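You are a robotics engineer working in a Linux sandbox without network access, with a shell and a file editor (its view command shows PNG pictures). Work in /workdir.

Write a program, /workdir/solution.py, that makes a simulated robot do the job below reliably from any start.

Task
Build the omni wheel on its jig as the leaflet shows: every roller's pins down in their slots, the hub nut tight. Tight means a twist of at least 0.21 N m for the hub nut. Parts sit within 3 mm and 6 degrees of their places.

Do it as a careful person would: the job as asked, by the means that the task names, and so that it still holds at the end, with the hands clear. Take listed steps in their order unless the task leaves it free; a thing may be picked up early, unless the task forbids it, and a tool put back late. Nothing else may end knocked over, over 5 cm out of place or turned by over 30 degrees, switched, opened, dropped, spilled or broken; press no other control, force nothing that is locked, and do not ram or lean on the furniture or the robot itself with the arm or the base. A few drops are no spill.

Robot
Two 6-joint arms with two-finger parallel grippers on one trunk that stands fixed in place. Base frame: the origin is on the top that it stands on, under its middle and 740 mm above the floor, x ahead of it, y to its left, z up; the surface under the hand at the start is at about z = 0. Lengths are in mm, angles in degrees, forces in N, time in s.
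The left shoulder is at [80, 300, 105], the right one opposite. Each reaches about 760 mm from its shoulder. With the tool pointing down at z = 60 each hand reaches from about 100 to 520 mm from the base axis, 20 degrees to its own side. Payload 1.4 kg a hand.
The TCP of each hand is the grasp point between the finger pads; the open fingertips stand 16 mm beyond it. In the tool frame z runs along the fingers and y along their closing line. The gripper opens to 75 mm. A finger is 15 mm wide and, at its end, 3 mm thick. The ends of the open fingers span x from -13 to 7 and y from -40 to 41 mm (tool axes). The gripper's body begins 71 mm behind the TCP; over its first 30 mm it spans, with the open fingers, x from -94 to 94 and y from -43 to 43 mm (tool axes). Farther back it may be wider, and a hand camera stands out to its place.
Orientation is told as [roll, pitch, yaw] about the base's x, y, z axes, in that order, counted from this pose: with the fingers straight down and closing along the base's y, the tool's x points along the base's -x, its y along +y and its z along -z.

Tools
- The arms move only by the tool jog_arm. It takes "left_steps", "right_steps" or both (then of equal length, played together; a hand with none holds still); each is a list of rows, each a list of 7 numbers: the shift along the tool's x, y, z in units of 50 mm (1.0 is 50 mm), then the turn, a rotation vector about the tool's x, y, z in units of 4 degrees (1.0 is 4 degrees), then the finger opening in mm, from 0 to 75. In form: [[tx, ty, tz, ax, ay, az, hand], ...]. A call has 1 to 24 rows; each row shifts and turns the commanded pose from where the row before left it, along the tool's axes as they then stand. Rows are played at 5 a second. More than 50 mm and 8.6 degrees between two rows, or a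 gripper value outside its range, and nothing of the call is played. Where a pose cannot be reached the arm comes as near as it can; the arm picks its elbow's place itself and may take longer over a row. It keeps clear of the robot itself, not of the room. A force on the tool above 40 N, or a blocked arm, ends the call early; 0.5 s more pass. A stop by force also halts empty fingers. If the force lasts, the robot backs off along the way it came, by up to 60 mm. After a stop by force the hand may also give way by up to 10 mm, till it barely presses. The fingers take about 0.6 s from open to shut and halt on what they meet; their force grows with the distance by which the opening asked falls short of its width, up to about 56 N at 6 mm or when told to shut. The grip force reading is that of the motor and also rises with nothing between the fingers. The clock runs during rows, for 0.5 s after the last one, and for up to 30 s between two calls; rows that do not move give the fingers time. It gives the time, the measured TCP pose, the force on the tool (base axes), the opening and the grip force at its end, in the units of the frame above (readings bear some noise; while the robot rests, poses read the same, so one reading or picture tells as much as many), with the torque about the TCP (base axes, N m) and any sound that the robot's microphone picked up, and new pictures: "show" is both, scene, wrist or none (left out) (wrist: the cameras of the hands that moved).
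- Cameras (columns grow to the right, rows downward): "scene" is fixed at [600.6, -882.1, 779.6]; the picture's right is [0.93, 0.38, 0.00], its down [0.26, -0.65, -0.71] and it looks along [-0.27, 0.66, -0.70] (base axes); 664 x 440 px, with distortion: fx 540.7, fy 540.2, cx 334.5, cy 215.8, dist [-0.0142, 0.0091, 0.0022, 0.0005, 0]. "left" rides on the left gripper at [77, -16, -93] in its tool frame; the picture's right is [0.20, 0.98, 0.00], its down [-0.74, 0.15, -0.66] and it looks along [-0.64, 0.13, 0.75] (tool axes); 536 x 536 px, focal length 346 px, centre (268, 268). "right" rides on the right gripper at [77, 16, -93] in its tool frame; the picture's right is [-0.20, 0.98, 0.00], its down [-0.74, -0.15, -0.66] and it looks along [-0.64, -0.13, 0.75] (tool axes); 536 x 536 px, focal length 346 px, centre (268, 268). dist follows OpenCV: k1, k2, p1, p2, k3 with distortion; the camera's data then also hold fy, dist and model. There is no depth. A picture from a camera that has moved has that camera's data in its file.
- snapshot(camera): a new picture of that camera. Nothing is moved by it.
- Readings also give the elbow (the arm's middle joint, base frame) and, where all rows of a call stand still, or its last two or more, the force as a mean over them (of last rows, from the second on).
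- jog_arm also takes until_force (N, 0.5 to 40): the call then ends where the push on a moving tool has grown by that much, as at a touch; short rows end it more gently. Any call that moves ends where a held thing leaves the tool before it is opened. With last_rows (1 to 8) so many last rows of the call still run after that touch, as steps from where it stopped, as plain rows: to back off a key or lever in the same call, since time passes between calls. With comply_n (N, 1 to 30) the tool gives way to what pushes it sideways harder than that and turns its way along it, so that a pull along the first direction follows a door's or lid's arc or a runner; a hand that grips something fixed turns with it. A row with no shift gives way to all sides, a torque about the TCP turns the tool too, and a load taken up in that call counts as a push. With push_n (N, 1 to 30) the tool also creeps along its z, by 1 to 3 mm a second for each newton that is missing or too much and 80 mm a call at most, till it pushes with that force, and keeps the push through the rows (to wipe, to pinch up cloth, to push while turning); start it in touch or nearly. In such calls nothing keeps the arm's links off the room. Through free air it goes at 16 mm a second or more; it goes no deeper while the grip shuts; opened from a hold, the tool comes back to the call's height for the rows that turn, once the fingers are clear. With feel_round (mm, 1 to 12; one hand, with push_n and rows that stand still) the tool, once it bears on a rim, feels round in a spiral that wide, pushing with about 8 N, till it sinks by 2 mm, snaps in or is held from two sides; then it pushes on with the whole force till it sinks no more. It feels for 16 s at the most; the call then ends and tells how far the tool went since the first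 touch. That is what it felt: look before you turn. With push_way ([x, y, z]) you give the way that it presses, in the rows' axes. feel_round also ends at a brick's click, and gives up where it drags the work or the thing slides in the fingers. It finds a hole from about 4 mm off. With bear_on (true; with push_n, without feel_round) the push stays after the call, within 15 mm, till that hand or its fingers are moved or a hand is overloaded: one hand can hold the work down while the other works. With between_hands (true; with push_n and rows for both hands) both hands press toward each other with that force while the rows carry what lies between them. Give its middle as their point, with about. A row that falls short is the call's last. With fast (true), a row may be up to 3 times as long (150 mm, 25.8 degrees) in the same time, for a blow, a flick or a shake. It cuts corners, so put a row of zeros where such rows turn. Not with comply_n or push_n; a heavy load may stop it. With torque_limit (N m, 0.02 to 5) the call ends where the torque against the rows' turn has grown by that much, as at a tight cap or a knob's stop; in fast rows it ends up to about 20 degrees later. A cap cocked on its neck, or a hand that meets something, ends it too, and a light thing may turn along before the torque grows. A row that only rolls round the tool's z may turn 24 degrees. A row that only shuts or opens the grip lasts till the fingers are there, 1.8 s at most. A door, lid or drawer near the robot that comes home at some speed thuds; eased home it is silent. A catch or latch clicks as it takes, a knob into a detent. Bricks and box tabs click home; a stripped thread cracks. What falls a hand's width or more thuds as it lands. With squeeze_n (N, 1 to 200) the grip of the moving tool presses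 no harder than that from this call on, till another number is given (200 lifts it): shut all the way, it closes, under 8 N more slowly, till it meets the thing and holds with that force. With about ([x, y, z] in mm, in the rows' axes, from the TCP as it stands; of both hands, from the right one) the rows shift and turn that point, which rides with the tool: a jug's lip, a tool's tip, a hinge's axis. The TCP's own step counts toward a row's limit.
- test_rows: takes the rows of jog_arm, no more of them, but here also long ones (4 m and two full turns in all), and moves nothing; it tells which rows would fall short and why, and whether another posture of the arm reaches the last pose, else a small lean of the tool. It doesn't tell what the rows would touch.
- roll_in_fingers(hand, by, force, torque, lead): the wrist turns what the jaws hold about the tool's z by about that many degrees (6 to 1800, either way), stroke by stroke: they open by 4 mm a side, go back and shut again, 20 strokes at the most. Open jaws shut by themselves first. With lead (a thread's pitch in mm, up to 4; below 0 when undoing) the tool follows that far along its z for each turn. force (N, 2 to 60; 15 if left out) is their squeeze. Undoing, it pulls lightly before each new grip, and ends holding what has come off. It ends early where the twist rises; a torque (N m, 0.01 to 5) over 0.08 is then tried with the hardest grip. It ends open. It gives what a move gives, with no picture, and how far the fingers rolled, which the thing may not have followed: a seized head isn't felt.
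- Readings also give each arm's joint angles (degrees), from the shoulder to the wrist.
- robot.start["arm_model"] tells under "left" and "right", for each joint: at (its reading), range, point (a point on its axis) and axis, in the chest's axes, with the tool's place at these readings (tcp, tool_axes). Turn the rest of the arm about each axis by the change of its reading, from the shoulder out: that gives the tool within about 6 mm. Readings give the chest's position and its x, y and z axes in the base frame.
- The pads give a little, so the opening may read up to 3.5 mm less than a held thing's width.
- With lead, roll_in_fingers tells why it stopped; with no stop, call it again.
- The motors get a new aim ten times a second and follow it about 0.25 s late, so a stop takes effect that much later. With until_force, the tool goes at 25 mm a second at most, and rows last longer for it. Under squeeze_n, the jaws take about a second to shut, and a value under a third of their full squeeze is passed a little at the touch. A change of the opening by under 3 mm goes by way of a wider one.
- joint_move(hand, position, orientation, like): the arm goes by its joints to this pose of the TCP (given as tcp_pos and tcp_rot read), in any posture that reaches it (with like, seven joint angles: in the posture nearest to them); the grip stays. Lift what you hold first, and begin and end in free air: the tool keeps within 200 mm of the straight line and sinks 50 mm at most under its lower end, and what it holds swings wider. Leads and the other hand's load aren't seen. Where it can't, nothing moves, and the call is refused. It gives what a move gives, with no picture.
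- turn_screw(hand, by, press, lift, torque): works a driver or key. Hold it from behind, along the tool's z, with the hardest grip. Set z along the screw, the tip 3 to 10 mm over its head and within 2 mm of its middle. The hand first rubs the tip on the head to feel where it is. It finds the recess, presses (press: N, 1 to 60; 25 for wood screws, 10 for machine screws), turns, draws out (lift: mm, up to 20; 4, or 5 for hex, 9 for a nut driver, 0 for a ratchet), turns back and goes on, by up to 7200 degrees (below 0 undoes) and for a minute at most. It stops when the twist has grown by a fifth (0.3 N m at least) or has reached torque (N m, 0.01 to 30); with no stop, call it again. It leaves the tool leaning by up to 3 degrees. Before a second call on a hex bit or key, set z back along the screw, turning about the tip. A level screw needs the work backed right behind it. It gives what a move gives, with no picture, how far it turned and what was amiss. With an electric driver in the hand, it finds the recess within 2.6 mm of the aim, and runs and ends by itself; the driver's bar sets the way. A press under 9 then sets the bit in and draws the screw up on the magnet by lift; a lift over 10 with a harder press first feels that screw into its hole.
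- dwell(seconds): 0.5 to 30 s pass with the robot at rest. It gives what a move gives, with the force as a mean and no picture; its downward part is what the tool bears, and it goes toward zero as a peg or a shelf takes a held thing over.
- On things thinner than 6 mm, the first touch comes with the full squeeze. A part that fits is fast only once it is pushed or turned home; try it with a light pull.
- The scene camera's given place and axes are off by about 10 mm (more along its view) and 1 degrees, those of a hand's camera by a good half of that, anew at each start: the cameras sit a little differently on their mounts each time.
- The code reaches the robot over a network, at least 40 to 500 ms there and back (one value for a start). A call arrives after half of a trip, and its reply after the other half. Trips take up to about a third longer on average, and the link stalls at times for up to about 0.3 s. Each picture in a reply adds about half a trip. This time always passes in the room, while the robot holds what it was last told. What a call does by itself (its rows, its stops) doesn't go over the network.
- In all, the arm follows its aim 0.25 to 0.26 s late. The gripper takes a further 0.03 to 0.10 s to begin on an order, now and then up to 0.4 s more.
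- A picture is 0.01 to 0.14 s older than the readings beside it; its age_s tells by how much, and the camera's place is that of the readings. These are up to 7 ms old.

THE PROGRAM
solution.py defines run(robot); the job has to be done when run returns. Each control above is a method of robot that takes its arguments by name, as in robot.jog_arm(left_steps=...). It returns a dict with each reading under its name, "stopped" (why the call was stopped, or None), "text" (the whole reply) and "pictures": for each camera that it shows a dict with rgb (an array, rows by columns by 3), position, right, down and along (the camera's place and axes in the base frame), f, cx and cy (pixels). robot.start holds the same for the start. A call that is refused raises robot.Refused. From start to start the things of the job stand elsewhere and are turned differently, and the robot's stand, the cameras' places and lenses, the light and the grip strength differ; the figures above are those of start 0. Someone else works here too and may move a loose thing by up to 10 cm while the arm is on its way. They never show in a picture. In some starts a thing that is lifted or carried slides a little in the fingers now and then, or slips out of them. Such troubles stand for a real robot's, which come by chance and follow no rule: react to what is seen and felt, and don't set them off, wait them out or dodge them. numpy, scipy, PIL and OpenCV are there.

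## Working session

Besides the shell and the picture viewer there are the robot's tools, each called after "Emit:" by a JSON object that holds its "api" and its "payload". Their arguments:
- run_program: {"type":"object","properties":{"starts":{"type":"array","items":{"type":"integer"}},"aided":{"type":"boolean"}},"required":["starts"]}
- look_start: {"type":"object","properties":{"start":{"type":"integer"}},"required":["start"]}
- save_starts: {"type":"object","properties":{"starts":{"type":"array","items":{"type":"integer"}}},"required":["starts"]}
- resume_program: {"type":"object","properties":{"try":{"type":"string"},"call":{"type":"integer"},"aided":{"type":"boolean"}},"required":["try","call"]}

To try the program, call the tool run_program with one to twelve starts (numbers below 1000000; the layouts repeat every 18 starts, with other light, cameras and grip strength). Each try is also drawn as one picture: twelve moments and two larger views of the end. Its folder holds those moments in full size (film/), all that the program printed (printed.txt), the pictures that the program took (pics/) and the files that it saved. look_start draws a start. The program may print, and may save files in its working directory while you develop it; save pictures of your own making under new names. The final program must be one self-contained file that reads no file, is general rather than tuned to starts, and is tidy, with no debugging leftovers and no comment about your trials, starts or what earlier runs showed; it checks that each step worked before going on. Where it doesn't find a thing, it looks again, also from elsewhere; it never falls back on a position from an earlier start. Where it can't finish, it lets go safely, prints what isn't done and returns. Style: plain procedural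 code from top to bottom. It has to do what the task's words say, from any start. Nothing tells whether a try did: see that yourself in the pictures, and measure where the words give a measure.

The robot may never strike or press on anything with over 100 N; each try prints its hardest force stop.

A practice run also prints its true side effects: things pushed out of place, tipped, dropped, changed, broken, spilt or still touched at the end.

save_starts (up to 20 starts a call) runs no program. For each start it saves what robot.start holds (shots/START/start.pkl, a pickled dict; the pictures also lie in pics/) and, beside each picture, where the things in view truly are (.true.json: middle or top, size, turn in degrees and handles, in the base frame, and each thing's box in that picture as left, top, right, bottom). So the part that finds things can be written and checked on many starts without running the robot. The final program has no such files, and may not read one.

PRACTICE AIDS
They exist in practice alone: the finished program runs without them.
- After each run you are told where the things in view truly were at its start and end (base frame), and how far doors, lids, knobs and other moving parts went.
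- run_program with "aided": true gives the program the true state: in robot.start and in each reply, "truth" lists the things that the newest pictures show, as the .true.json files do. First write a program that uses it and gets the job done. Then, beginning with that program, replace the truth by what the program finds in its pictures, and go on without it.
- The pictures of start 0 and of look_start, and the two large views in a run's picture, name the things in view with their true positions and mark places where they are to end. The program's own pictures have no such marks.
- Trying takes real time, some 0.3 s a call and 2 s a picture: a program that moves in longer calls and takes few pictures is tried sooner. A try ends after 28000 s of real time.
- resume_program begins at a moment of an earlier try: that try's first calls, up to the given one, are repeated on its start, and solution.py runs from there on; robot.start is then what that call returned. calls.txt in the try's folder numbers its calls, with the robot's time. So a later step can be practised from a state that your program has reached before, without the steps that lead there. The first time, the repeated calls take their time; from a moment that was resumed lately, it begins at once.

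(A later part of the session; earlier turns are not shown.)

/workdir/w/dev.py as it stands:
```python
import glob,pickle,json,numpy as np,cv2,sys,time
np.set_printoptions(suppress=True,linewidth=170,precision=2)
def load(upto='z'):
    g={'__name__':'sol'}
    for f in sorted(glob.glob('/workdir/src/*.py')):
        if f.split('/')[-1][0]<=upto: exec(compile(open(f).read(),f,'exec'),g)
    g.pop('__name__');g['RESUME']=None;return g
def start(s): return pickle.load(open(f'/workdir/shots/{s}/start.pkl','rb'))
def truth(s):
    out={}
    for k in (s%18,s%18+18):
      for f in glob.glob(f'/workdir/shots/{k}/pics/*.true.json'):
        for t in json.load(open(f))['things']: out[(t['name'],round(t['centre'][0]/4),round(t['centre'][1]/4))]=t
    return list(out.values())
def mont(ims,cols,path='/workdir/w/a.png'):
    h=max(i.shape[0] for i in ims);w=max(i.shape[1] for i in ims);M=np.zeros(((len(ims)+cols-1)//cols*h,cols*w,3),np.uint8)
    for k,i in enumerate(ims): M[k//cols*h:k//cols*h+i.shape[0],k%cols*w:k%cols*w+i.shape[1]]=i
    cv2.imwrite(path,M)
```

```bash
cd /workdir && grep -n "CHECKPOINT" runs/020_start56/log.txt | cut -c1-100 | head -40; awk '/CHECKPOINT roller14/{f=1} f' runs/020_start56/log.txt | head -90 | cut -c1-220
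```

```text
17:  59.8 c29 p12 CHECKPOINT roller00 cpu 6
44: 135.3 c68 p28 CHECKPOINT roller01 cpu 11
73: 198.9 c107 p45 CHECKPOINT roller02 cpu 15
94: 240.7 c132 p56 CHECKPOINT roller03 cpu 18
115: 283.2 c158 p67 CHECKPOINT roller04 cpu 21
230: 505.9 c299 p135 CHECKPOINT roller04 cpu 34
258: 559.3 c332 p148 CHECKPOINT middle cpu 37
269: 611.2 c359 p156 CHECKPOINT middle cpu 39
298: 674.3 c396 p172 CHECKPOINT roller10 cpu 43
334: 746.1 c440 p193 CHECKPOINT roller11 cpu 48
355: 792.1 c467 p204 CHECKPOINT roller12 cpu 50
382: 834.8 c492 p215 CHECKPOINT roller12 cpu 53
443: 935.8 c562 p251 CHECKPOINT roller13 cpu 59
531:1106.6 c671 p305 CHECKPOINT roller14 cpu 72
537:1123.7 c678 p308 CHECKPOINT roller14 cpu 73
543:1142.8 c685 p311 CHECKPOINT roller14 cpu 74
549:1162.0 c692 p314 CHECKPOINT roller14 cpu 75
555:1181.2 c699 p317 CHECKPOINT roller14 cpu 75
561:1200.3 c706 p320 CHECKPOINT roller14 cpu 76
567:1219.6 c713 p323 CHECKPOINT roller14 cpu 77
573:1238.9 c720 p326 CHECKPOINT roller14 cpu 78
579:1258.0 c727 p329 CHECKPOINT roller14 cpu 79
585:1277.4 c734 p332 CHECKPOINT roller14 cpu 80
591:1296.7 c741 p335 CHECKPOINT roller14 cpu 81
597:1315.9 c748 p338 CHECKPOINT roller14 cpu 82
603:1335.2 c755 p341 CHECKPOINT roller14 cpu 83
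609:1354.5 c762 p344 CHECKPOINT roller14 cpu 84
615:1373.7 c769 p347 CHECKPOINT roller14 cpu 85
621:1393.0 c776 p350 CHECKPOINT roller14 cpu 86
627:1412.3 c783 p353 CHECKPOINT roller14 cpu 87
633:1431.7 c790 p356 CHECKPOINT roller14 cpu 88
639:1451.3 c797 p359 CHECKPOINT roller14 cpu 89
660:1478.5 c806 p362 CHECKPOINT end cpu 90
1106.6 c671 p305 CHECKPOINT roller14 cpu 72
1106.6 c671 p305 park left [110.0 -18.0 110.0  78.0   0.0  80.0] True
1113.6 c674 p306 travel left [-33.0  -1.0 103.0  78.0   0.0 -60.0] 1
1119.0 c676 p307 PLAN roller 0.00 [231.5 123.9  13.8] 0
1119.0 c676 p307 travel left [-48.0   5.0 112.0  63.0  -0.0  13.0] 1
1123.7 c678 p308 take: not where it was
1123.7 c678 p308 CHECKPOINT roller14 cpu 73
1123.7 c678 p308 park left [110.0 -18.0 110.0  78.0   0.0   0.0] True
1131.5 c681 p309 travel left [-29.0 -19.0 119.0  72.0   2.0 -92.0] 1
1137.0 c683 p310 PLAN roller 0.00 [230.6 124.1  14.4] 0
1137.0 c683 p310 travel left [-49.0   5.0 113.0  63.0  -0.0  16.0] 1
1142.8 c685 p311 take: not where it was
1142.8 c685 p311 CHECKPOINT roller14 cpu 74
1142.8 c685 p311 park left [110.0 -18.0 110.0  78.0   0.0   0.0] True
1150.8 c688 p312 travel left [-29.0 -19.0 119.0  72.0   2.0 -92.0] 1
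1156.2 c690 p313 PLAN roller 0.00 [230.7 124.4  13.5] 0
1156.2 c690 p313 travel left [-49.0   4.0 113.0  63.0  -0.0  16.0] 1
1162.0 c692 p314 take: not where it was
1162.0 c692 p314 CHECKPOINT roller14 cpu 75
1162.0 c692 p314 park left [110.0 -18.0 110.0  78.0   0.0   0.0] True
1170.0 c695 p315 travel left [-29.0 -19.0 119.0  72.0   2.0 -92.0] 1
1175.3 c697 p316 PLAN roller 0.00 [230.5 124.2  13.1] 0
1175.3 c697 p316 travel left [-49.0   4.0 113.0  63.0  -0.0  16.0] 1
1181.2 c699 p317 take: not where it was
1181.2 c699 p317 CHECKPOINT roller14 cpu 75
1181.2 c699 p317 park left [110.0 -18.0 110.0  78.0   0.0   0.0] True
1189.2 c702 p318 travel left [-29.0 -19.0 119.0  72.0   2.0 -92.0] 1
1194.5 c704 p319 PLAN roller 0.00 [230.3 123.4  13.3] 0
1194.5 c704 p319 travel left [-49.0   5.0 112.0  63.0  -0.0  15.0] 1
1200.3 c706 p320 take: not where it was
1200.3 c706 p320 CHECKPOINT roller14 cpu 76
1200.3 c706 p320 park left [110.0 -18.0 110.0  78.0   0.0   0.0] True
1208.4 c709 p321 travel left [-29.0 -19.0 119.0  72.0   2.0 -92.0] 1
1213.7 c711 p322 PLAN roller 0.00 [230.4 123.7  13.8] 0
1213.7 c711 p322 travel left [-49.0   5.0 113.0  63.0  -0.0  15.0] 1
1219.6 c713 p323 take: not where it was
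1219.6 c713 p323 CHECKPOINT roller14 cpu 77
1219.6 c713 p323 park left [110.0 -18.0 110.0  78.0   0.0   0.0] True
1227.5 c716 p324 travel left [-29.0 -19.0 119.0  72.0   2.0 -92.0] 1
1233.0 c718 p325 PLAN roller 0.00 [230.2 123.7  13.4] 0
1233.0 c718 p325 travel left [-49.0   4.0 113.0  63.0  -0.0  15.0] 1
1238.9 c720 p326 take: not where it was
1238.9 c720 p326 CHECKPOINT roller14 cpu 78
1238.9 c720 p326 park left [110.0 -18.0 110.0  78.0   0.0   0.0] True
1246.9 c723 p327 travel left [-29.0 -19.0 119.0  72.0   2.0 -92.0] 1
1252.2 c725 p328 PLAN roller 0.00 [231.1 123.8  13.4] 0
1252.2 c725 p328 travel left [-49.0   5.0 112.0  63.0  -0.0  16.0] 1
1258.0 c727 p329 take: not where it was
1258.0 c727 p329 CHECKPOINT roller14 cpu 79
1258.0 c727 p329 park left [110.0 -18.0 110.0  78.0   0.0   0.0] True
1266.0 c730 p330 travel left [-29.0 -19.0 119.0  72.0   2.0 -92.0] 1
1271.5 c732 p331 PLAN roller 0.00 [230.4 123.7  14.3] 0
1271.5 c732 p331 travel left [-49.0   5.0 112.0  63.0  -0.0  16.0] 1
1277.4 c734 p332 take: not where it was
1277.4 c734 p332 CHECKPOINT roller14 cpu 80
1277.4 c734 p332 park left [110.0 -18.0 110.0  78.0   0.0   0.0] True
1285.4 c737 p333 travel left [-29.0 -19.0 119.0  72.0   2.0 -92.0] 1
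1290.7 c739 p334 PLAN roller 0.00 [230.3 124.0  13.8] 0
1290.7 c739 p334 travel left [-49.0   4.0 113.0  63.0  -0.0  15.0] 1
1296.7 c741 p335 take: not where it was
1296.7 c741 p335 CHECKPOINT roller14 cpu 81
1296.7 c741 p335 park left [110.0 -18.0 110.0  78.0   0.0   0.0] True
1304.7 c744 p336 travel left [-29.0 -19.0 119.0  72.0   2.0 -92.0] 1
1310.0 c746 p337 PLAN roller 0.00 [230.1 124.4  13.4] 0
1310.0 c746 p337 travel left [-49.0   4.0 113.0  63.0  -0.0  16.0] 1
1315.9 c748 p338 take: not where it was
1315.9 c748 p338 CHECKPOINT roller14 cpu 82
1315.9 c748 p338 park left [110.0 -18.0 110.0  78.0   0.0   0.0] True
1323.9 c751 p339 travel left [-29.0 -19.0 119.0  72.0   2.0 -92.0] 1
1329.3 c753 p340 PLAN roller 0.00 [231.1 124.1  13.3] 0
1329.3 c753 p340 travel left [-48.0   5.0 112.0  63.0  -0.0  15.0] 1
1335.2 c755 p341 take: not where it was
1335.2 c755 p341 CHECKPOINT roller14 cpu 83
1335.2 c755 p341 park left [110.0 -18.0 110.0  78.0   0.0   0.0] True
1343.2 c758 p342 travel left [-29.0 -19.0 119.0  72.0   2.0 -92.0] 1
1348.6 c760 p343 PLAN roller 0.00 [230.2 124.1  14.0] 0
1348.6 c760 p343 travel left [-49.0   4.0 113.0  63.0  -0.0  15.0] 1
1354.5 c762 p344 take: not where it was
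1354.5 c762 p344 CHECKPOINT roller14 cpu 84
1354.5 c762 p344 park left [110.0 -18.0 110.0  78.0   0.0   0.0] True
1362.5 c765 p345 travel left [-29.0 -19.0 119.0  72.0   2.0 -92.0] 1
1367.8 c767 p346 PLAN roller 0.00 [230.5 124.0  14.0] 0
1367.8 c767 p346 travel left [-49.0   5.0 113.0  63.0  -0.0  15.0] 1
1373.7 c769 p347 take: not where it was
1373.7 c769 p347 CHECKPOINT roller14 cpu 85
1373.7 c769 p347 park left [110.0 -18.0 110.0  78.0   0.0   0.0] True
1381.8 c772 p348 travel left [-29.0 -19.0 119.0  72.0   2.0 -92.0] 1
1387.1 c774 p349 PLAN roller 0.00 [230.1 124.1  13.4] 0
1387.1 c774 p349 travel left [-49.0   4.0 113.0  63.0  -0.0  16.0] 1
1393.0 c776 p350 take: not where it was
```

View /workdir/runs/020_start56/film.png

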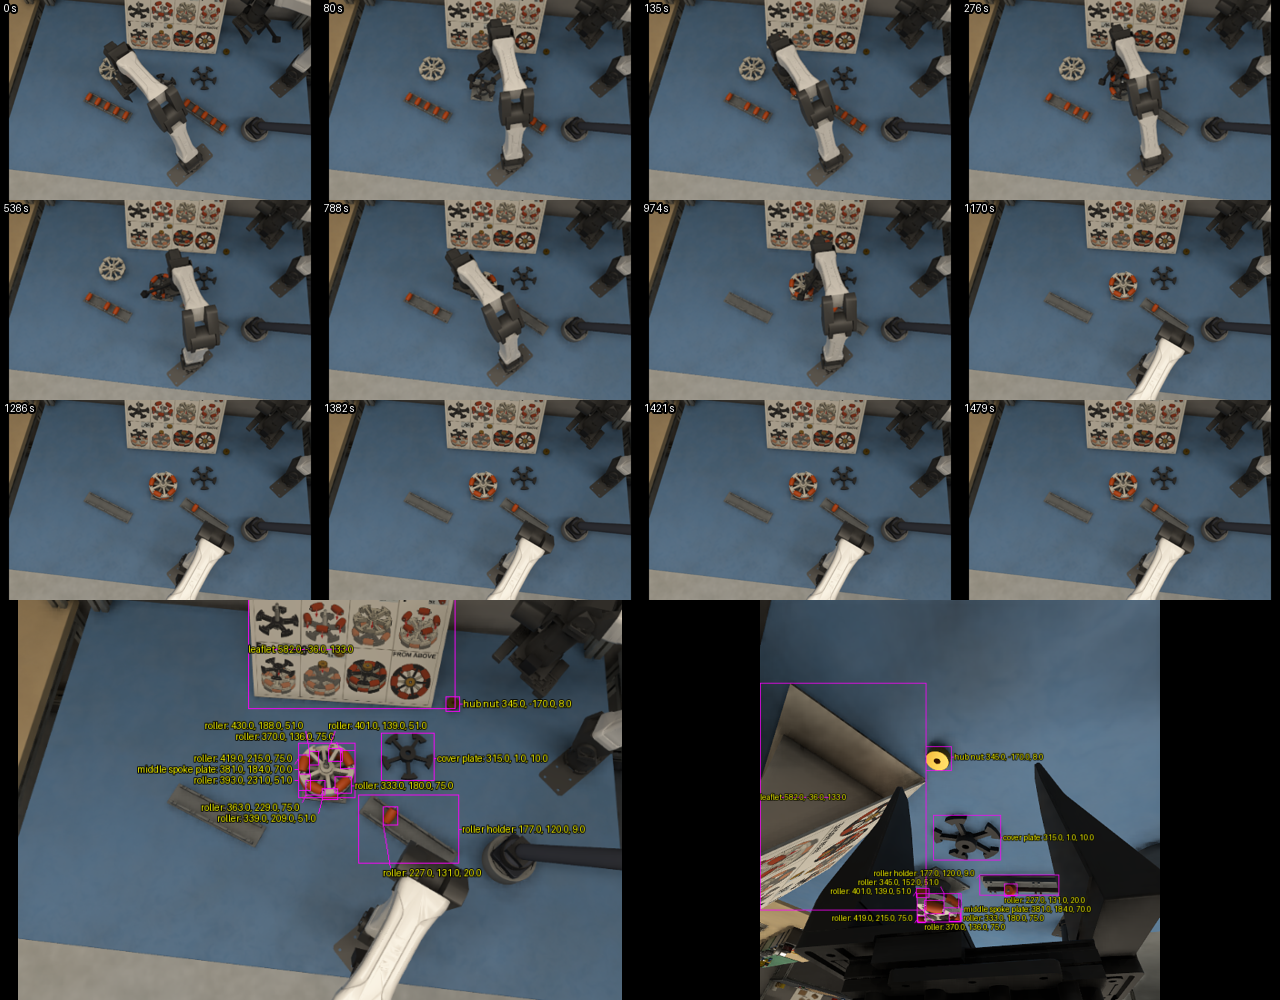

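```bash
cd /workdir && sed -n 115,258p runs/020_start56/log.txt | cut -c1-200 | grep -v "sink\|travel" | head -120
```

```text
 283.2 c158 p67 CHECKPOINT roller04 cpu 21
 283.2 c158 p67 PLAN roller 0.00 [222.9 123.5  16.6] 0
 288.7 c160 p68 take roller [ -2.0   1.4 -43.0  -0.2  -0.2   0.0] at [222.0 124.7  16.8] [-0.0  0.0  1.0]
 291.0 c162 p69 take roller [  1.8  -0.4 -18.4  -0.1   0.3  -0.0] at [222.5 123.7  16.5] [-0.0  0.0  1.0]
 296.7 c165 p69 take settled [ 0.6  0.1  0.2 -0.2 -0.0  0.1] [-51.3   5.8 121.4  52.6   0.1  23.8]
 300.5 c168 p70 held 20.90 [-0.2  0.3 -0.4  0.0 -1.2  0.1]
 307.4 c170 p70  line up 15.50 [0.0 0.0 0.0 0.0 0.0 0.0]
 307.4 c171 p71    miss [ 1.5  1.0 20.7  0.0  0.1 -0.4] held [-1.3  0.4 11.0] wheel [383.1 179.9  -0.7  -0.1   0.0  10.2] [-1.1 -0.2 -0.6] 20.90
 309.5 c173 p72    miss [ 1.6  0.0 14.4  0.0 -0.0  0.1] held [-1.2  0.2 10.9] wheel [383.2 178.7  -0.4  -0.1  -0.1   9.9] [ 0.4  0.5 -0.7] 20.90
 312.7 c175 p73    miss [ 0.4  0.3 14.7  0.0  0.2 -0.1] held [-1.1  0.2 10.9] wheel [383.0 178.8  -0.9  -0.1  -0.0   9.9] [0.5 1.6 0.0] 20.90
 315.8 c177 p74    miss [ 0.3  0.2 14.8 -0.0  0.3  0.1] held [-1.1  0.2 10.9] wheel [383.2 179.0  -0.6  -0.2  -0.0  10.0] [-0.7  0.4 -0.3] 20.90
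 318.9 c179 p75    miss [ 0.2 -0.1  9.0  0.0  0.6 -1.2] held [-1.4  0.3 11.0] wheel [382.9 179.1  -1.2  -0.3  -0.1  10.8] [-0.6  0.8  0.2] 20.90
 322.1 c181 p76    miss [-0.2  0.2  9.1  0.0  2.9 -0.4] held [-0.7  0.1 10.3] wheel [384.8 177.9  -0.5  -1.1  -2.9  11.2] [-1.3  1.5  3.3] 20.90
 325.3 c183 p77    miss [ 0.8  0.7  7.6  0.0  4.6 -0.2] held [-1.4  0.3 11.0] wheel [385.0 177.8  -0.5  -1.0  -3.2  11.3] [-0.9  2.3  5.8] 20.90
 328.5 c185 p78    miss [ 1.0  0.9  6.7 -0.0  7.4  0.3] held [-1.5  0.3 11.0] wheel [384.7 177.6  -0.6  -0.8  -3.2  11.3] [-0.3  2.0  4.8] 20.90
 328.5 c185 p78  line up 15.50 [0.7 0.0 0.0 0.0 0.0 0.0]
 328.5 c186 p79    miss [ 0.1  0.9  6.9 -0.0  7.6  0.4] held [-1.2  0.2 10.8] wheel [384.7 177.6  -0.5  -0.8  -3.2  11.3] [-0.3  2.0  4.8] 20.90
 331.6 c188 p80    miss [-0.3 -0.2 12.7 -0.0 -0.2 -0.1] held [-1.3  0.3 10.9] wheel [382.6 178.3  -0.3   0.1  -0.1  11.5] [-0.6  0.1 -0.4] 20.90
 334.8 c190 p81    miss [ 0.4 -0.7 15.3  0.0 -0.5  0.2] held [-1.3  0.3 11.0] wheel [382.3 178.8  -0.8   0.1   0.1  11.6] [-0.6 -0.2 -0.7] 20.90
 337.9 c192 p82    miss [ 0.1 -0.8 15.4  0.0 -0.4  0.2] held [-1.3  0.3 11.0] wheel [382.2 178.7  -0.9   0.1   0.1  11.6] [-0.5  0.1 -0.8] 20.90
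 341.1 c194 p83    miss [ 0.1  0.1 15.5  0.0 -0.6  0.1] held [-1.3  0.4 11.0] wheel [382.2 178.6  -0.9   0.0   0.1  11.5] [-0.2  1.0  0.5] 20.90
 344.2 c196 p84    miss [ 0.2  0.6  9.0 -0.0 -0.3 -0.5] held [-1.5  0.3 11.2] wheel [382.2 178.7  -1.2   0.1   0.1  11.7] [-0.5  2.0  1.2] 20.90
 347.4 c198 p85    miss [ 1.1  1.0  8.4  0.0  0.6 -0.4] held [-1.6  0.3 11.2] wheel [384.1 178.1  -0.9  -0.5  -2.0  12.0] [-0.4  1.6  4.3] 20.90
 350.6 c200 p86    miss [ 1.4  1.5  7.8 -0.0  1.9  0.1] held [-1.9  0.4 11.5] wheel [384.4 177.7  -0.6  -0.6  -2.3  11.9] [-0.7  2.0  5.9] 20.90
 353.8 c202 p87    miss [ 1.4  1.4  7.6  0.0  3.3 -0.0] held [-1.8  0.4 11.4] wheel [384.0 177.5  -1.0  -0.7  -2.1  12.0] [-2.4  1.8  5.0] 20.90
 353.8 c202 p87  line up 15.50 [-0.7  0.0  0.0  0.0  0.0  0.0]
 353.8 c203 p88    miss [ 1.6  1.3  8.0 -0.0  3.7  0.0] held [-1.3  0.3 10.9] wheel [384.0 177.6  -1.0  -0.6  -2.1  12.0] [-2.4  1.8  5.0] 20.90
 356.5 c205 p89    miss [-1.4 -0.2 12.3 -0.0 -0.0 -0.1] held [-1.1  0.3 10.7] wheel [381.1 178.8  -0.9  -0.0   0.3  12.3] [ 0.1  0.1 -0.2] 20.90
 359.7 c207 p90    miss [-0.1 -1.1 15.1  0.0 -0.5  0.1] held [-1.3  0.4 10.9] wheel [381.5 178.7  -0.8   0.1   0.2  12.3] [-0.2  0.0  0.1] 20.90
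 362.9 c209 p91    miss [ 0.1 -0.5 15.1  0.0 -0.6  0.2] held [-1.3  0.4 10.9] wheel [381.7 178.6  -0.7   0.0   0.2  12.3] [-0.2 -0.1  0.5] 20.90
 366.0 c211 p92    miss [ 0.4  0.2  9.7 -0.0 -0.8 -0.3] held [-1.6  0.4 11.3] wheel [381.4 178.7  -1.3  -0.0   0.2  12.4] [-1.0  0.6  1.3] 20.90
 369.2 c213 p93    miss [-0.2  1.0  9.3 -0.0 -0.1 -0.2] held [-1.7  0.4 11.4] wheel [383.3 178.0  -1.2  -0.5  -1.2  12.5] [-1.6  1.9  4.7] 20.90
 372.6 c215 p94    miss [-0.3  1.3  9.2  0.0  0.3 -0.1] held [-1.7  0.4 11.3] wheel [383.3 177.6  -1.7  -0.4  -0.9  12.5] [-0.3  0.6  6.1] 20.90
 376.0 c217 p95    miss [-0.3  1.2  9.1  0.0  0.9 -0.5] held [-1.5  0.4 11.1] wheel [382.5 178.0  -2.1  -0.0  -0.3  12.7] [-0.3  1.4  5.3] 20.90
 376.0 c217 p95  line up 15.50 [0.0 0.4 0.0 0.0 0.0 0.0]
 376.0 c218 p96    miss [-0.5  0.8  9.3  0.0  1.0 -0.7] held [-1.3  0.4 10.9] wheel [382.5 178.0  -2.1  -0.0  -0.2  12.8] [-0.3  1.4  5.3] 20.90
 378.6 c220 p97    miss [-0.8 -0.3 11.6  0.0  0.2 -0.0] held [-1.3  0.4 10.9] wheel [381.2 178.6  -0.7   0.1   0.3  12.8] [-0.1 -0.1 -0.5] 20.90
 381.9 c222 p98    miss [ 0.1 -1.5 16.3 -0.0  0.0  0.3] held [-1.2  0.4 10.8] wheel [381.2 178.7  -1.1   0.2   0.2  12.9] [-0.4  0.8  0.0] 20.90
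 385.0 c224 p99    miss [ 0.2 -1.3 16.2  0.0 -0.2  0.1] held [-1.3  0.4 10.9] wheel [381.2 178.6  -1.1   0.1   0.2  12.9] [ 0.0  0.2 -0.7] 20.90
 388.1 c226 p100    miss [ 0.2 -0.9 15.6  0.0 -0.3  0.2] held [-1.3  0.4 10.9] wheel [381.2 178.8  -0.9   0.2   0.3  12.9] [ 0.2  0.0 -0.5] 20.90
 391.3 c228 p101    miss [ 0.5 -1.0 15.5  0.0 -0.3  0.2] held [-1.2  0.4 10.9] wheel [381.2 178.8  -1.1   0.2   0.2  12.9] [-0.7  0.5 -0.1] 20.90
 394.6 c230 p102    miss [-0.0  0.4 14.9  0.0 -0.3  0.0] held [-1.3  0.4 10.9] wheel [381.4 178.7  -0.9   0.1   0.2  12.9] [ 0.3  0.1 -0.3] 20.90
 397.7 c232 p103    miss [ 0.2  0.8  9.4 -0.0 -0.2 -0.2] held [-1.5  0.4 11.1] wheel [380.9 178.9  -1.5   0.1   0.2  13.0] [-0.8  1.1  1.8] 20.90
 401.0 c234 p104    miss [ 0.1  1.5  9.5  0.0  0.0 -0.2] held [-1.6  0.4 11.2] wheel [381.3 178.2  -2.0   0.1   0.3  13.0] [-1.3  1.7  4.8] 20.90
 404.1 c236 p105    miss [-0.1  1.9  9.7  0.0  0.2 -0.2] held [-1.5  0.4 11.1] wheel [381.8 177.9  -2.1  -0.0   0.2  13.0] [-1.8  1.0  6.2] 20.90
 407.5 c238 p106    miss [-0.4  2.6  9.9  0.0  0.6 -0.1] held [-1.5  0.4 11.1] wheel [381.8 178.0  -2.0   0.1   0.2  13.0] [-2.0  1.4  5.9] 20.90
 407.5 c238 p106  line up 15.50 [ 0.0 -0.4  0.0  0.0  0.0  0.0]
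 407.5 c239 p107    miss [-0.7  3.0 10.1  0.0  0.8 -0.1] held [-1.3  0.4 10.9] wheel [381.8 178.0  -2.0   0.1   0.2  13.0] [-2.0  1.4  5.9] 20.90
 410.2 c241 p108    miss [-1.2  0.7 13.1 -0.0 -0.1 -0.2] held [-1.3  0.4 10.9] wheel [380.9 179.4  -1.1   0.0   0.4  13.2] [ 0.2 -0.1  0.1] 20.90
 413.6 c243 p109    miss [-0.2  0.1 14.3  0.0 -0.5  0.2] held [-1.3  0.4 10.9] wheel [381.3 179.0  -0.8   0.0   0.3  13.1] [-0.4 -0.4  0.4] 20.90
 416.9 c245 p110    miss [-1.1  4.8 10.5  0.0  0.0 -0.6] held [-1.5  0.4 11.1] wheel [381.5 179.2  -1.4   0.1   0.2  13.1] [-2.0  1.2  2.8] 20.90
 420.2 c247 p111    miss [-1.1  4.9 10.5  0.0  0.0 -0.4] held [-1.6  0.4 11.2] wheel [381.3 178.9  -1.4   0.1   0.2  13.1] [0.1 0.7 2.5] 20.90
 423.4 c249 p112    miss [-1.1  4.7 10.5  0.0  0.0 -0.4] held [-1.6  0.4 11.2] wheel [381.7 178.4  -2.0   0.0   0.2  13.2] [-0.6  1.2  5.3] 20.90
 426.6 c251 p113    miss [-1.2  4.9 10.5  0.0  0.3 -0.4] held [-1.6  0.4 11.2] wheel [382.1 178.3  -2.0   0.0   0.1  13.3] [-1.1  0.9  6.8] 20.90
 429.9 c253 p114    miss [-1.2  5.4 10.4  0.0  0.4 -0.3] held [-1.7  0.4 11.3] wheel [382.0 178.3  -2.3   0.1   0.1  13.2] [-1.2  1.1  5.5] 20.90
 429.9 c253 p114  line up 15.50 [1.3 0.0 0.0 0.0 0.0 0.0]
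 429.9 c254 p115    miss [-3.1  5.3 10.9  0.0  0.7 -0.3] held [-1.1  0.3 10.7] wheel [382.0 178.3  -2.3   0.1   0.2  13.2] [-1.2  1.1  5.5] 20.90
 432.9 c256 p116    miss [-2.6  5.6 12.7 -0.0  0.4  0.2] held [-1.0  0.3 10.6] wheel [380.9 179.0  -1.1   0.1   0.5  13.0] [-1.1  0.8  0.4] 20.90
 435.2 c258 p117    miss [-1.6  5.2 14.7  0.0  0.2 -0.0] held [-1.1  0.3 10.7] wheel [380.7 178.9  -0.8   0.2   0.8  12.8] [-1.3  0.2 -0.5] 20.90
 438.4 c260 p118    miss [-1.3  5.1 14.8  0.0  0.1 -0.2] held [-1.1  0.3 10.8] wheel [381.2 178.8  -0.5   0.1   0.6  12.7] [ 0.6 -0.9  1.9] 20.90
 441.7 c262 p119    miss [-1.3  5.2 14.9  0.0  0.0 -0.0] held [-1.1  0.3 10.7] wheel [381.0 179.1  -0.8   0.1   0.6  12.6] [-0.8 -0.5  0.7] 20.90
 444.9 c264 p120    miss [-1.2  4.7 14.4 -0.0 -0.1 -0.2] held [-1.2  0.3 10.8] wheel [380.9 179.0  -0.8   0.2   0.9  12.7] [ 0.4 -0.2  0.7] 20.90
 448.1 c266 p121    miss [-1.3  4.5 14.3  0.0 -0.1  0.1] held [-1.1  0.3 10.7] wheel [381.2 179.2  -0.6   0.3   0.9  12.5] [-0.8  0.6  1.5] 20.90
 448.1 c266 p121  line up 15.50 [-1.3  0.0  0.0  0.0  0.0  0.0]
 448.1 c267 p122    miss [ 1.3  4.5 14.3  0.0 -0.1  0.1] held [-1.1  0.3 10.7] wheel [381.2 179.2  -0.5   0.3   0.9  12.6] [-0.8  0.6  1.5] 20.90
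 451.6 c269 p123    miss [ 1.0  4.5 14.2  0.0  0.6 -0.3] held [-1.1  0.3 10.7] wheel [381.5 178.9  -0.7   0.5   0.6  12.5] [-0.2  0.6  2.4] 20.90
 454.8 c271 p124    miss [ 0.8  4.0 13.6  0.0  0.6 -0.0] held [-1.2  0.3 10.8] wheel [381.7 178.7  -0.3   0.6   0.7  12.4] [0.1 1.0 2.6] 20.90
 458.1 c273 p125    miss [ 0.6  3.7 13.1 -0.0  0.6  0.1] held [-1.3  0.4 10.9] wheel [381.3 178.8  -0.6   0.9   1.0  12.2] [-0.6  0.6  2.2] 20.90
 461.4 c275 p126    miss [-0.4 -0.6 15.3 -0.0  0.3  0.3] held [-1.2  0.3 10.8] wheel [381.6 178.6  -0.2   0.7   1.1  11.8] [ 0.2 -0.1  1.6] 20.90
 464.8 c277 p127    miss [-0.3 -0.5 15.2 -0.0  0.5  0.1] held [-1.2  0.3 10.8] wheel [381.2 179.2  -0.5   0.9   1.0  11.8] [-0.8  1.2  1.4] 20.90
 468.1 c279 p128    miss [-0.5 -0.2 15.5 -0.0  0.6  0.2] held [-1.1  0.3 10.7] wheel [381.4 179.0  -0.4   0.8   0.8  11.7] [-0.5  0.2  1.3] 20.90
 471.4 c281 p129    miss [-1.0  4.7 13.8  0.0  0.4 -0.3] held [-1.8  0.4 11.4] wheel [383.0 178.6  -1.6   0.0   0.0  11.8] [-1.9  0.6  3.6] 20.90
 474.7 c283 p130    miss [-1.4  4.8 13.8  0.0  0.5 -0.2] held [-1.7  0.4 11.3] wheel [383.1 178.3  -1.6  -0.0  -0.0  11.7] [-1.2  2.0  5.4] 20.90
 474.7 c283 p130 SHUN left [-15.3   7.4 110.3  61.4  -5.5 -80.6]
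 474.7 c283 p130 PUT ASIDE True
 500.2 c297 p134 SEATED [-0.7  0.0 -1.1 -0.0  3.6 -0.8] 0.91
 500.2 c297 p134 SEATED [ 0.1 -0.0  1.1 -0.0  2.6  0.1] 0.15
 500.2 c297 p134 SEATED [0.4 0.4 2.6 0.0 1.8 0.8] 0.00
 500.2 c297 p134 SEATED [ 0.8 -1.6 -2.0  0.0 -0.6 -0.3] 0.94
 500.2 c297 p134 SEATED [-1.2 -0.7 -1.1 -0.0  3.4 -1.7] 0.90
 500.2 c297 p134 STRAYS roller []
 505.9 c299 p135 SEATED [ 0.0 -0.7  0.1  0.0  1.3 -1.0] 0.58
 505.9 c299 p135 SEATED [-1.7 -0.0 -0.8  0.0  2.4 -0.5] 0.97
 505.9 c299 p135 SEATED [-0.5 -0.5 -0.4 -0.0  0.3 -0.5] 0.00
 505.9 c299 p135 SEATED [ 1.7  0.4 -0.3  0.0 -2.6  0.5] 0.90
 505.9 c299 p135 SEATED [ 0.4 -0.7 -0.0 -0.0 -1.2  1.5] 0.78
 505.9 c299 p135 STRAYS roller []
 505.9 c299 p135 CHECKPOINT roller04 cpu 34
 508.7 c301 p136 PLAN roller 0.00 [385.1 382.8  11.8] 0
 514.6 c303 p137 take roller [ -5.3  -3.2 -45.6  -0.5  -0.5  -0.8] at [387.7 385.4  13.3] [-0.0  0.0  1.0]
 517.1 c305 p138 take roller [ -1.5   0.9 -18.8  -0.2  -0.4  -0.4] at [387.8 384.0  13.5] [-0.0  0.0  1.0]
 526.5 c310 p138 take settled [ 0.9 -0.4 -0.1  0.1 -0.4 -0.0] [  7.3  20.2 104.2  55.2  -0.1  73.3]
 530.1 c313 p139 held 20.90 [ 0.2  0.2 -0.1 -0.0  0.4  0.2]
 534.0 c314 p139  line up 15.50 [0.0 0.0 0.0 0.0 0.0 0.0]
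 534.0 c315 p140    miss [-2.3 -1.1 22.2  0.0 -0.3  1.5] held [-0.9  0.4  9.6] wheel [385.3 179.9   0.2  -0.1  -0.5  11.9] [-0.7  0.0  0.1] 20.90
 536.2 c317 p141    miss [ 0.6  0.6 14.5  0.0 -0.3  0.1] held [-1.0  0.4  9.7] wheel [385.3 180.0   0.4  -0.1  -0.5  11.8] [-0.4  0.9 -0.4] 20.90
 539.3 c319 p142    miss [ 0.2  0.8 14.6 -0.0 -0.2 -0.1] held [-1.1  0.4  9.8] wheel [384.8 180.2  -0.1  -0.1  -0.4  11.8] [ 0.0  0.0 -0.5] 20.90
 542.5 c321 p143    miss [ 0.0 -0.1 14.7  0.0 -0.2  0.1] held [-1.2  0.5  9.9] wheel [385.1 180.4  -0.2  -0.2  -0.4  11.9] [-0.2 -0.5 -0.4] 20.90
 545.6 c323 p144    miss [ 0.1  1.1 10.5 -0.0  0.3  2.3] held [-0.7  0.3  9.1] wheel [386.0 179.0   1.1  -1.5  -2.5   9.7] [-0.8  0.5  2.1] 20.90
 548.9 c325 p145    miss [ 1.2  0.1  2.4 -0.0  0.2  1.0] held [-1.0  0.3  9.3] wheel [384.9 180.7  -0.6  -0.1  -0.4   8.6] [-0.7 -0.2  0.8] 20.90
 552.1 c327 p146    miss [ 0.5  0.3  1.4 -0.0  0.6  0.5] held [-0.6  0.2  8.9] wheel [385.5 179.8   0.0  -0.6  -1.5   8.0] [-0.2  1.5  3.4] 20.90
 556.1 c330 p147 SEATED [ 1.3  0.4 -0.9  0.0 -2.7 -0.1] 0.96
 559.3 c332 p148 SEATED [-1.0 -0.6 -2.2  0.0  3.6 -1.2] 0.99
 559.3 c332 p148 SEATED [ 0.2 -0.2  1.4 -0.0 -0.1 -0.3] 0.92
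 559.3 c332 p148 SEATED [ 1.1 -0.4 -3.8  0.0 -2.9  0.3] 0.90
 559.3 c332 p148 SEATED [ 0.8 -1.4 -1.5 -0.0 -2.5  0.7] 0.93
 559.3 c332 p148 SEATED [-0.6 -0.5 -0.2  0.0  1.9 -1.1] 0.89
 559.3 c332 p148 STRAYS roller []
 559.3 c332 p148 CHECKPOINT middle cpu 37
```

```bash
cd /workdir/w && cat show.py && python3 show.py 020:56 "[307,308,311,132,133,134]" 3
```

```text
import sys,pickle,cv2,numpy as np,glob
from dev import mont
run='/workdir/runs/'+sys.argv[1].replace(':','_start');M,L,S=pickle.load(open(run+'/dbg.pkl','rb'))
idx=eval(sys.argv[2]);cols=int(sys.argv[3]) if len(sys.argv)>3 else 3
x0,y0,w,h,s=eval(sys.argv[4]) if len(sys.argv)>4 else (0,0,536,440,1)
ims=[]
for n in idx:
    im=cv2.imread(f'{run}/v{n:03d}.png');im=np.uint8(255*(im/255.)**.65)
    if im.shape[0]!=536: im=cv2.resize(im,(int(w*s),int(w*s*440/664)),interpolation=cv2.INTER_AREA)
    else: im=cv2.resize(im[y0:y0+h,x0:x0+w],None,fx=s,fy=s,interpolation=cv2.INTER_CUBIC if s>=1 else cv2.INTER_AREA)
    if len(sys.argv)<6:
      for tag,px,P in S.get(n,[]):
        for u in px.astype('f'): cv2.circle(im,tuple(np.int32((u-[x0,y0]+.5)*s).tolist()),0 if s<1.6 else 1,(0,255,0),-1)
    cv2.putText(im,f'{n} '+'|'.join(t[0] for t in S.get(n,[]))[:60],(3,14),0,.45,(0,255,255),1);ims.append(im)
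mont(ims,cols)
```

View /workdir/w/a.png

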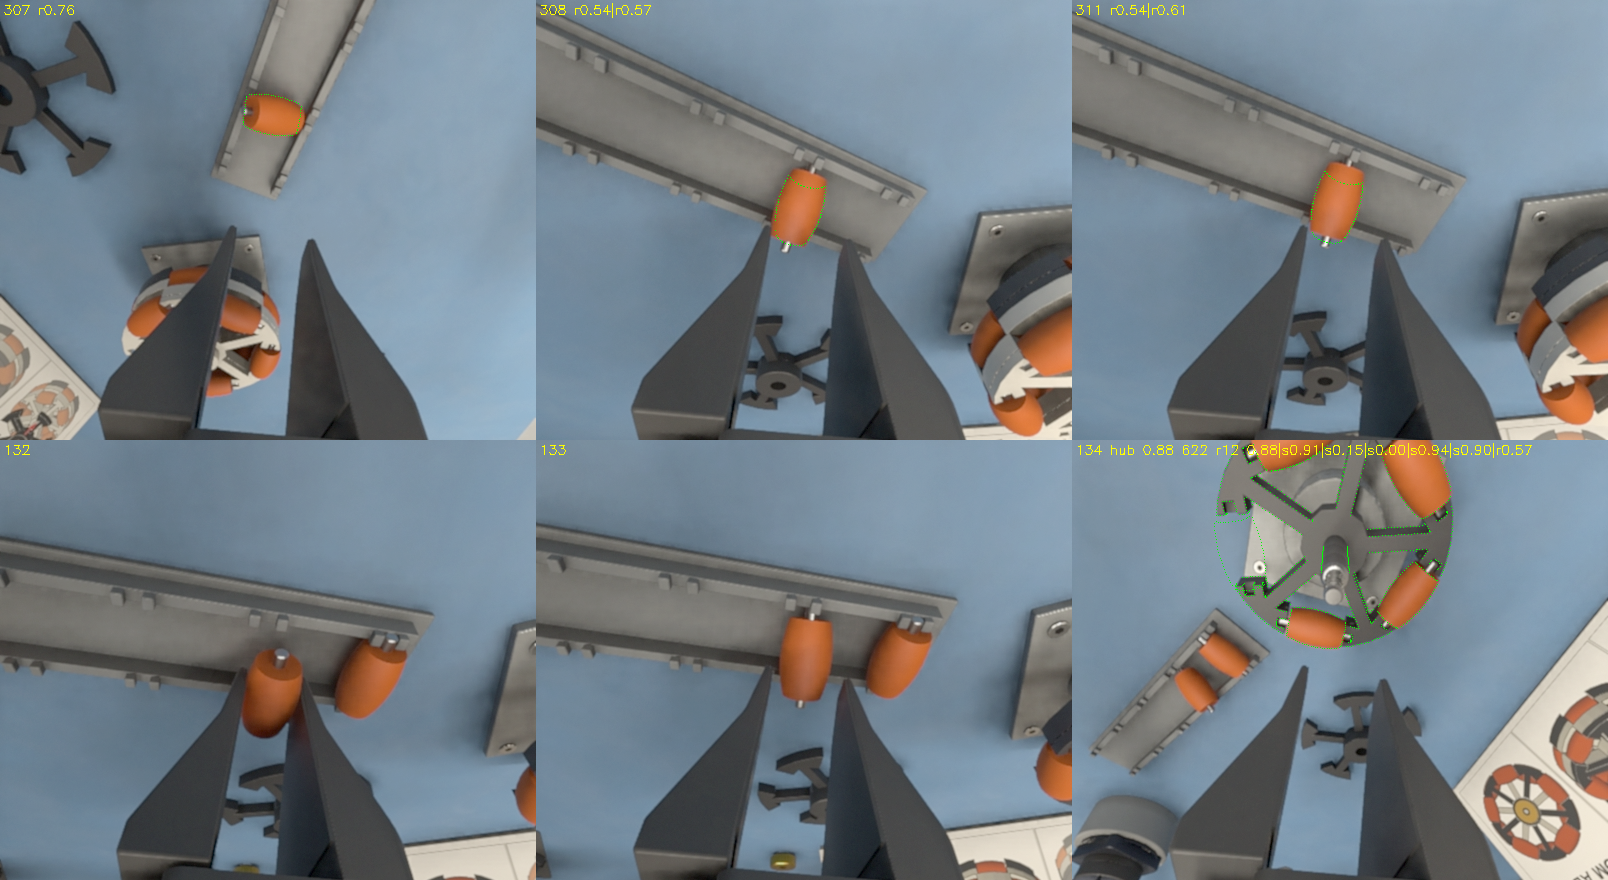

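```bash
cd /workdir/w && python3 show.py 020:56 "[74,75,77,83,84,86]" 3 "(130,60,280,260,2)"
```

```text
(no output)
```

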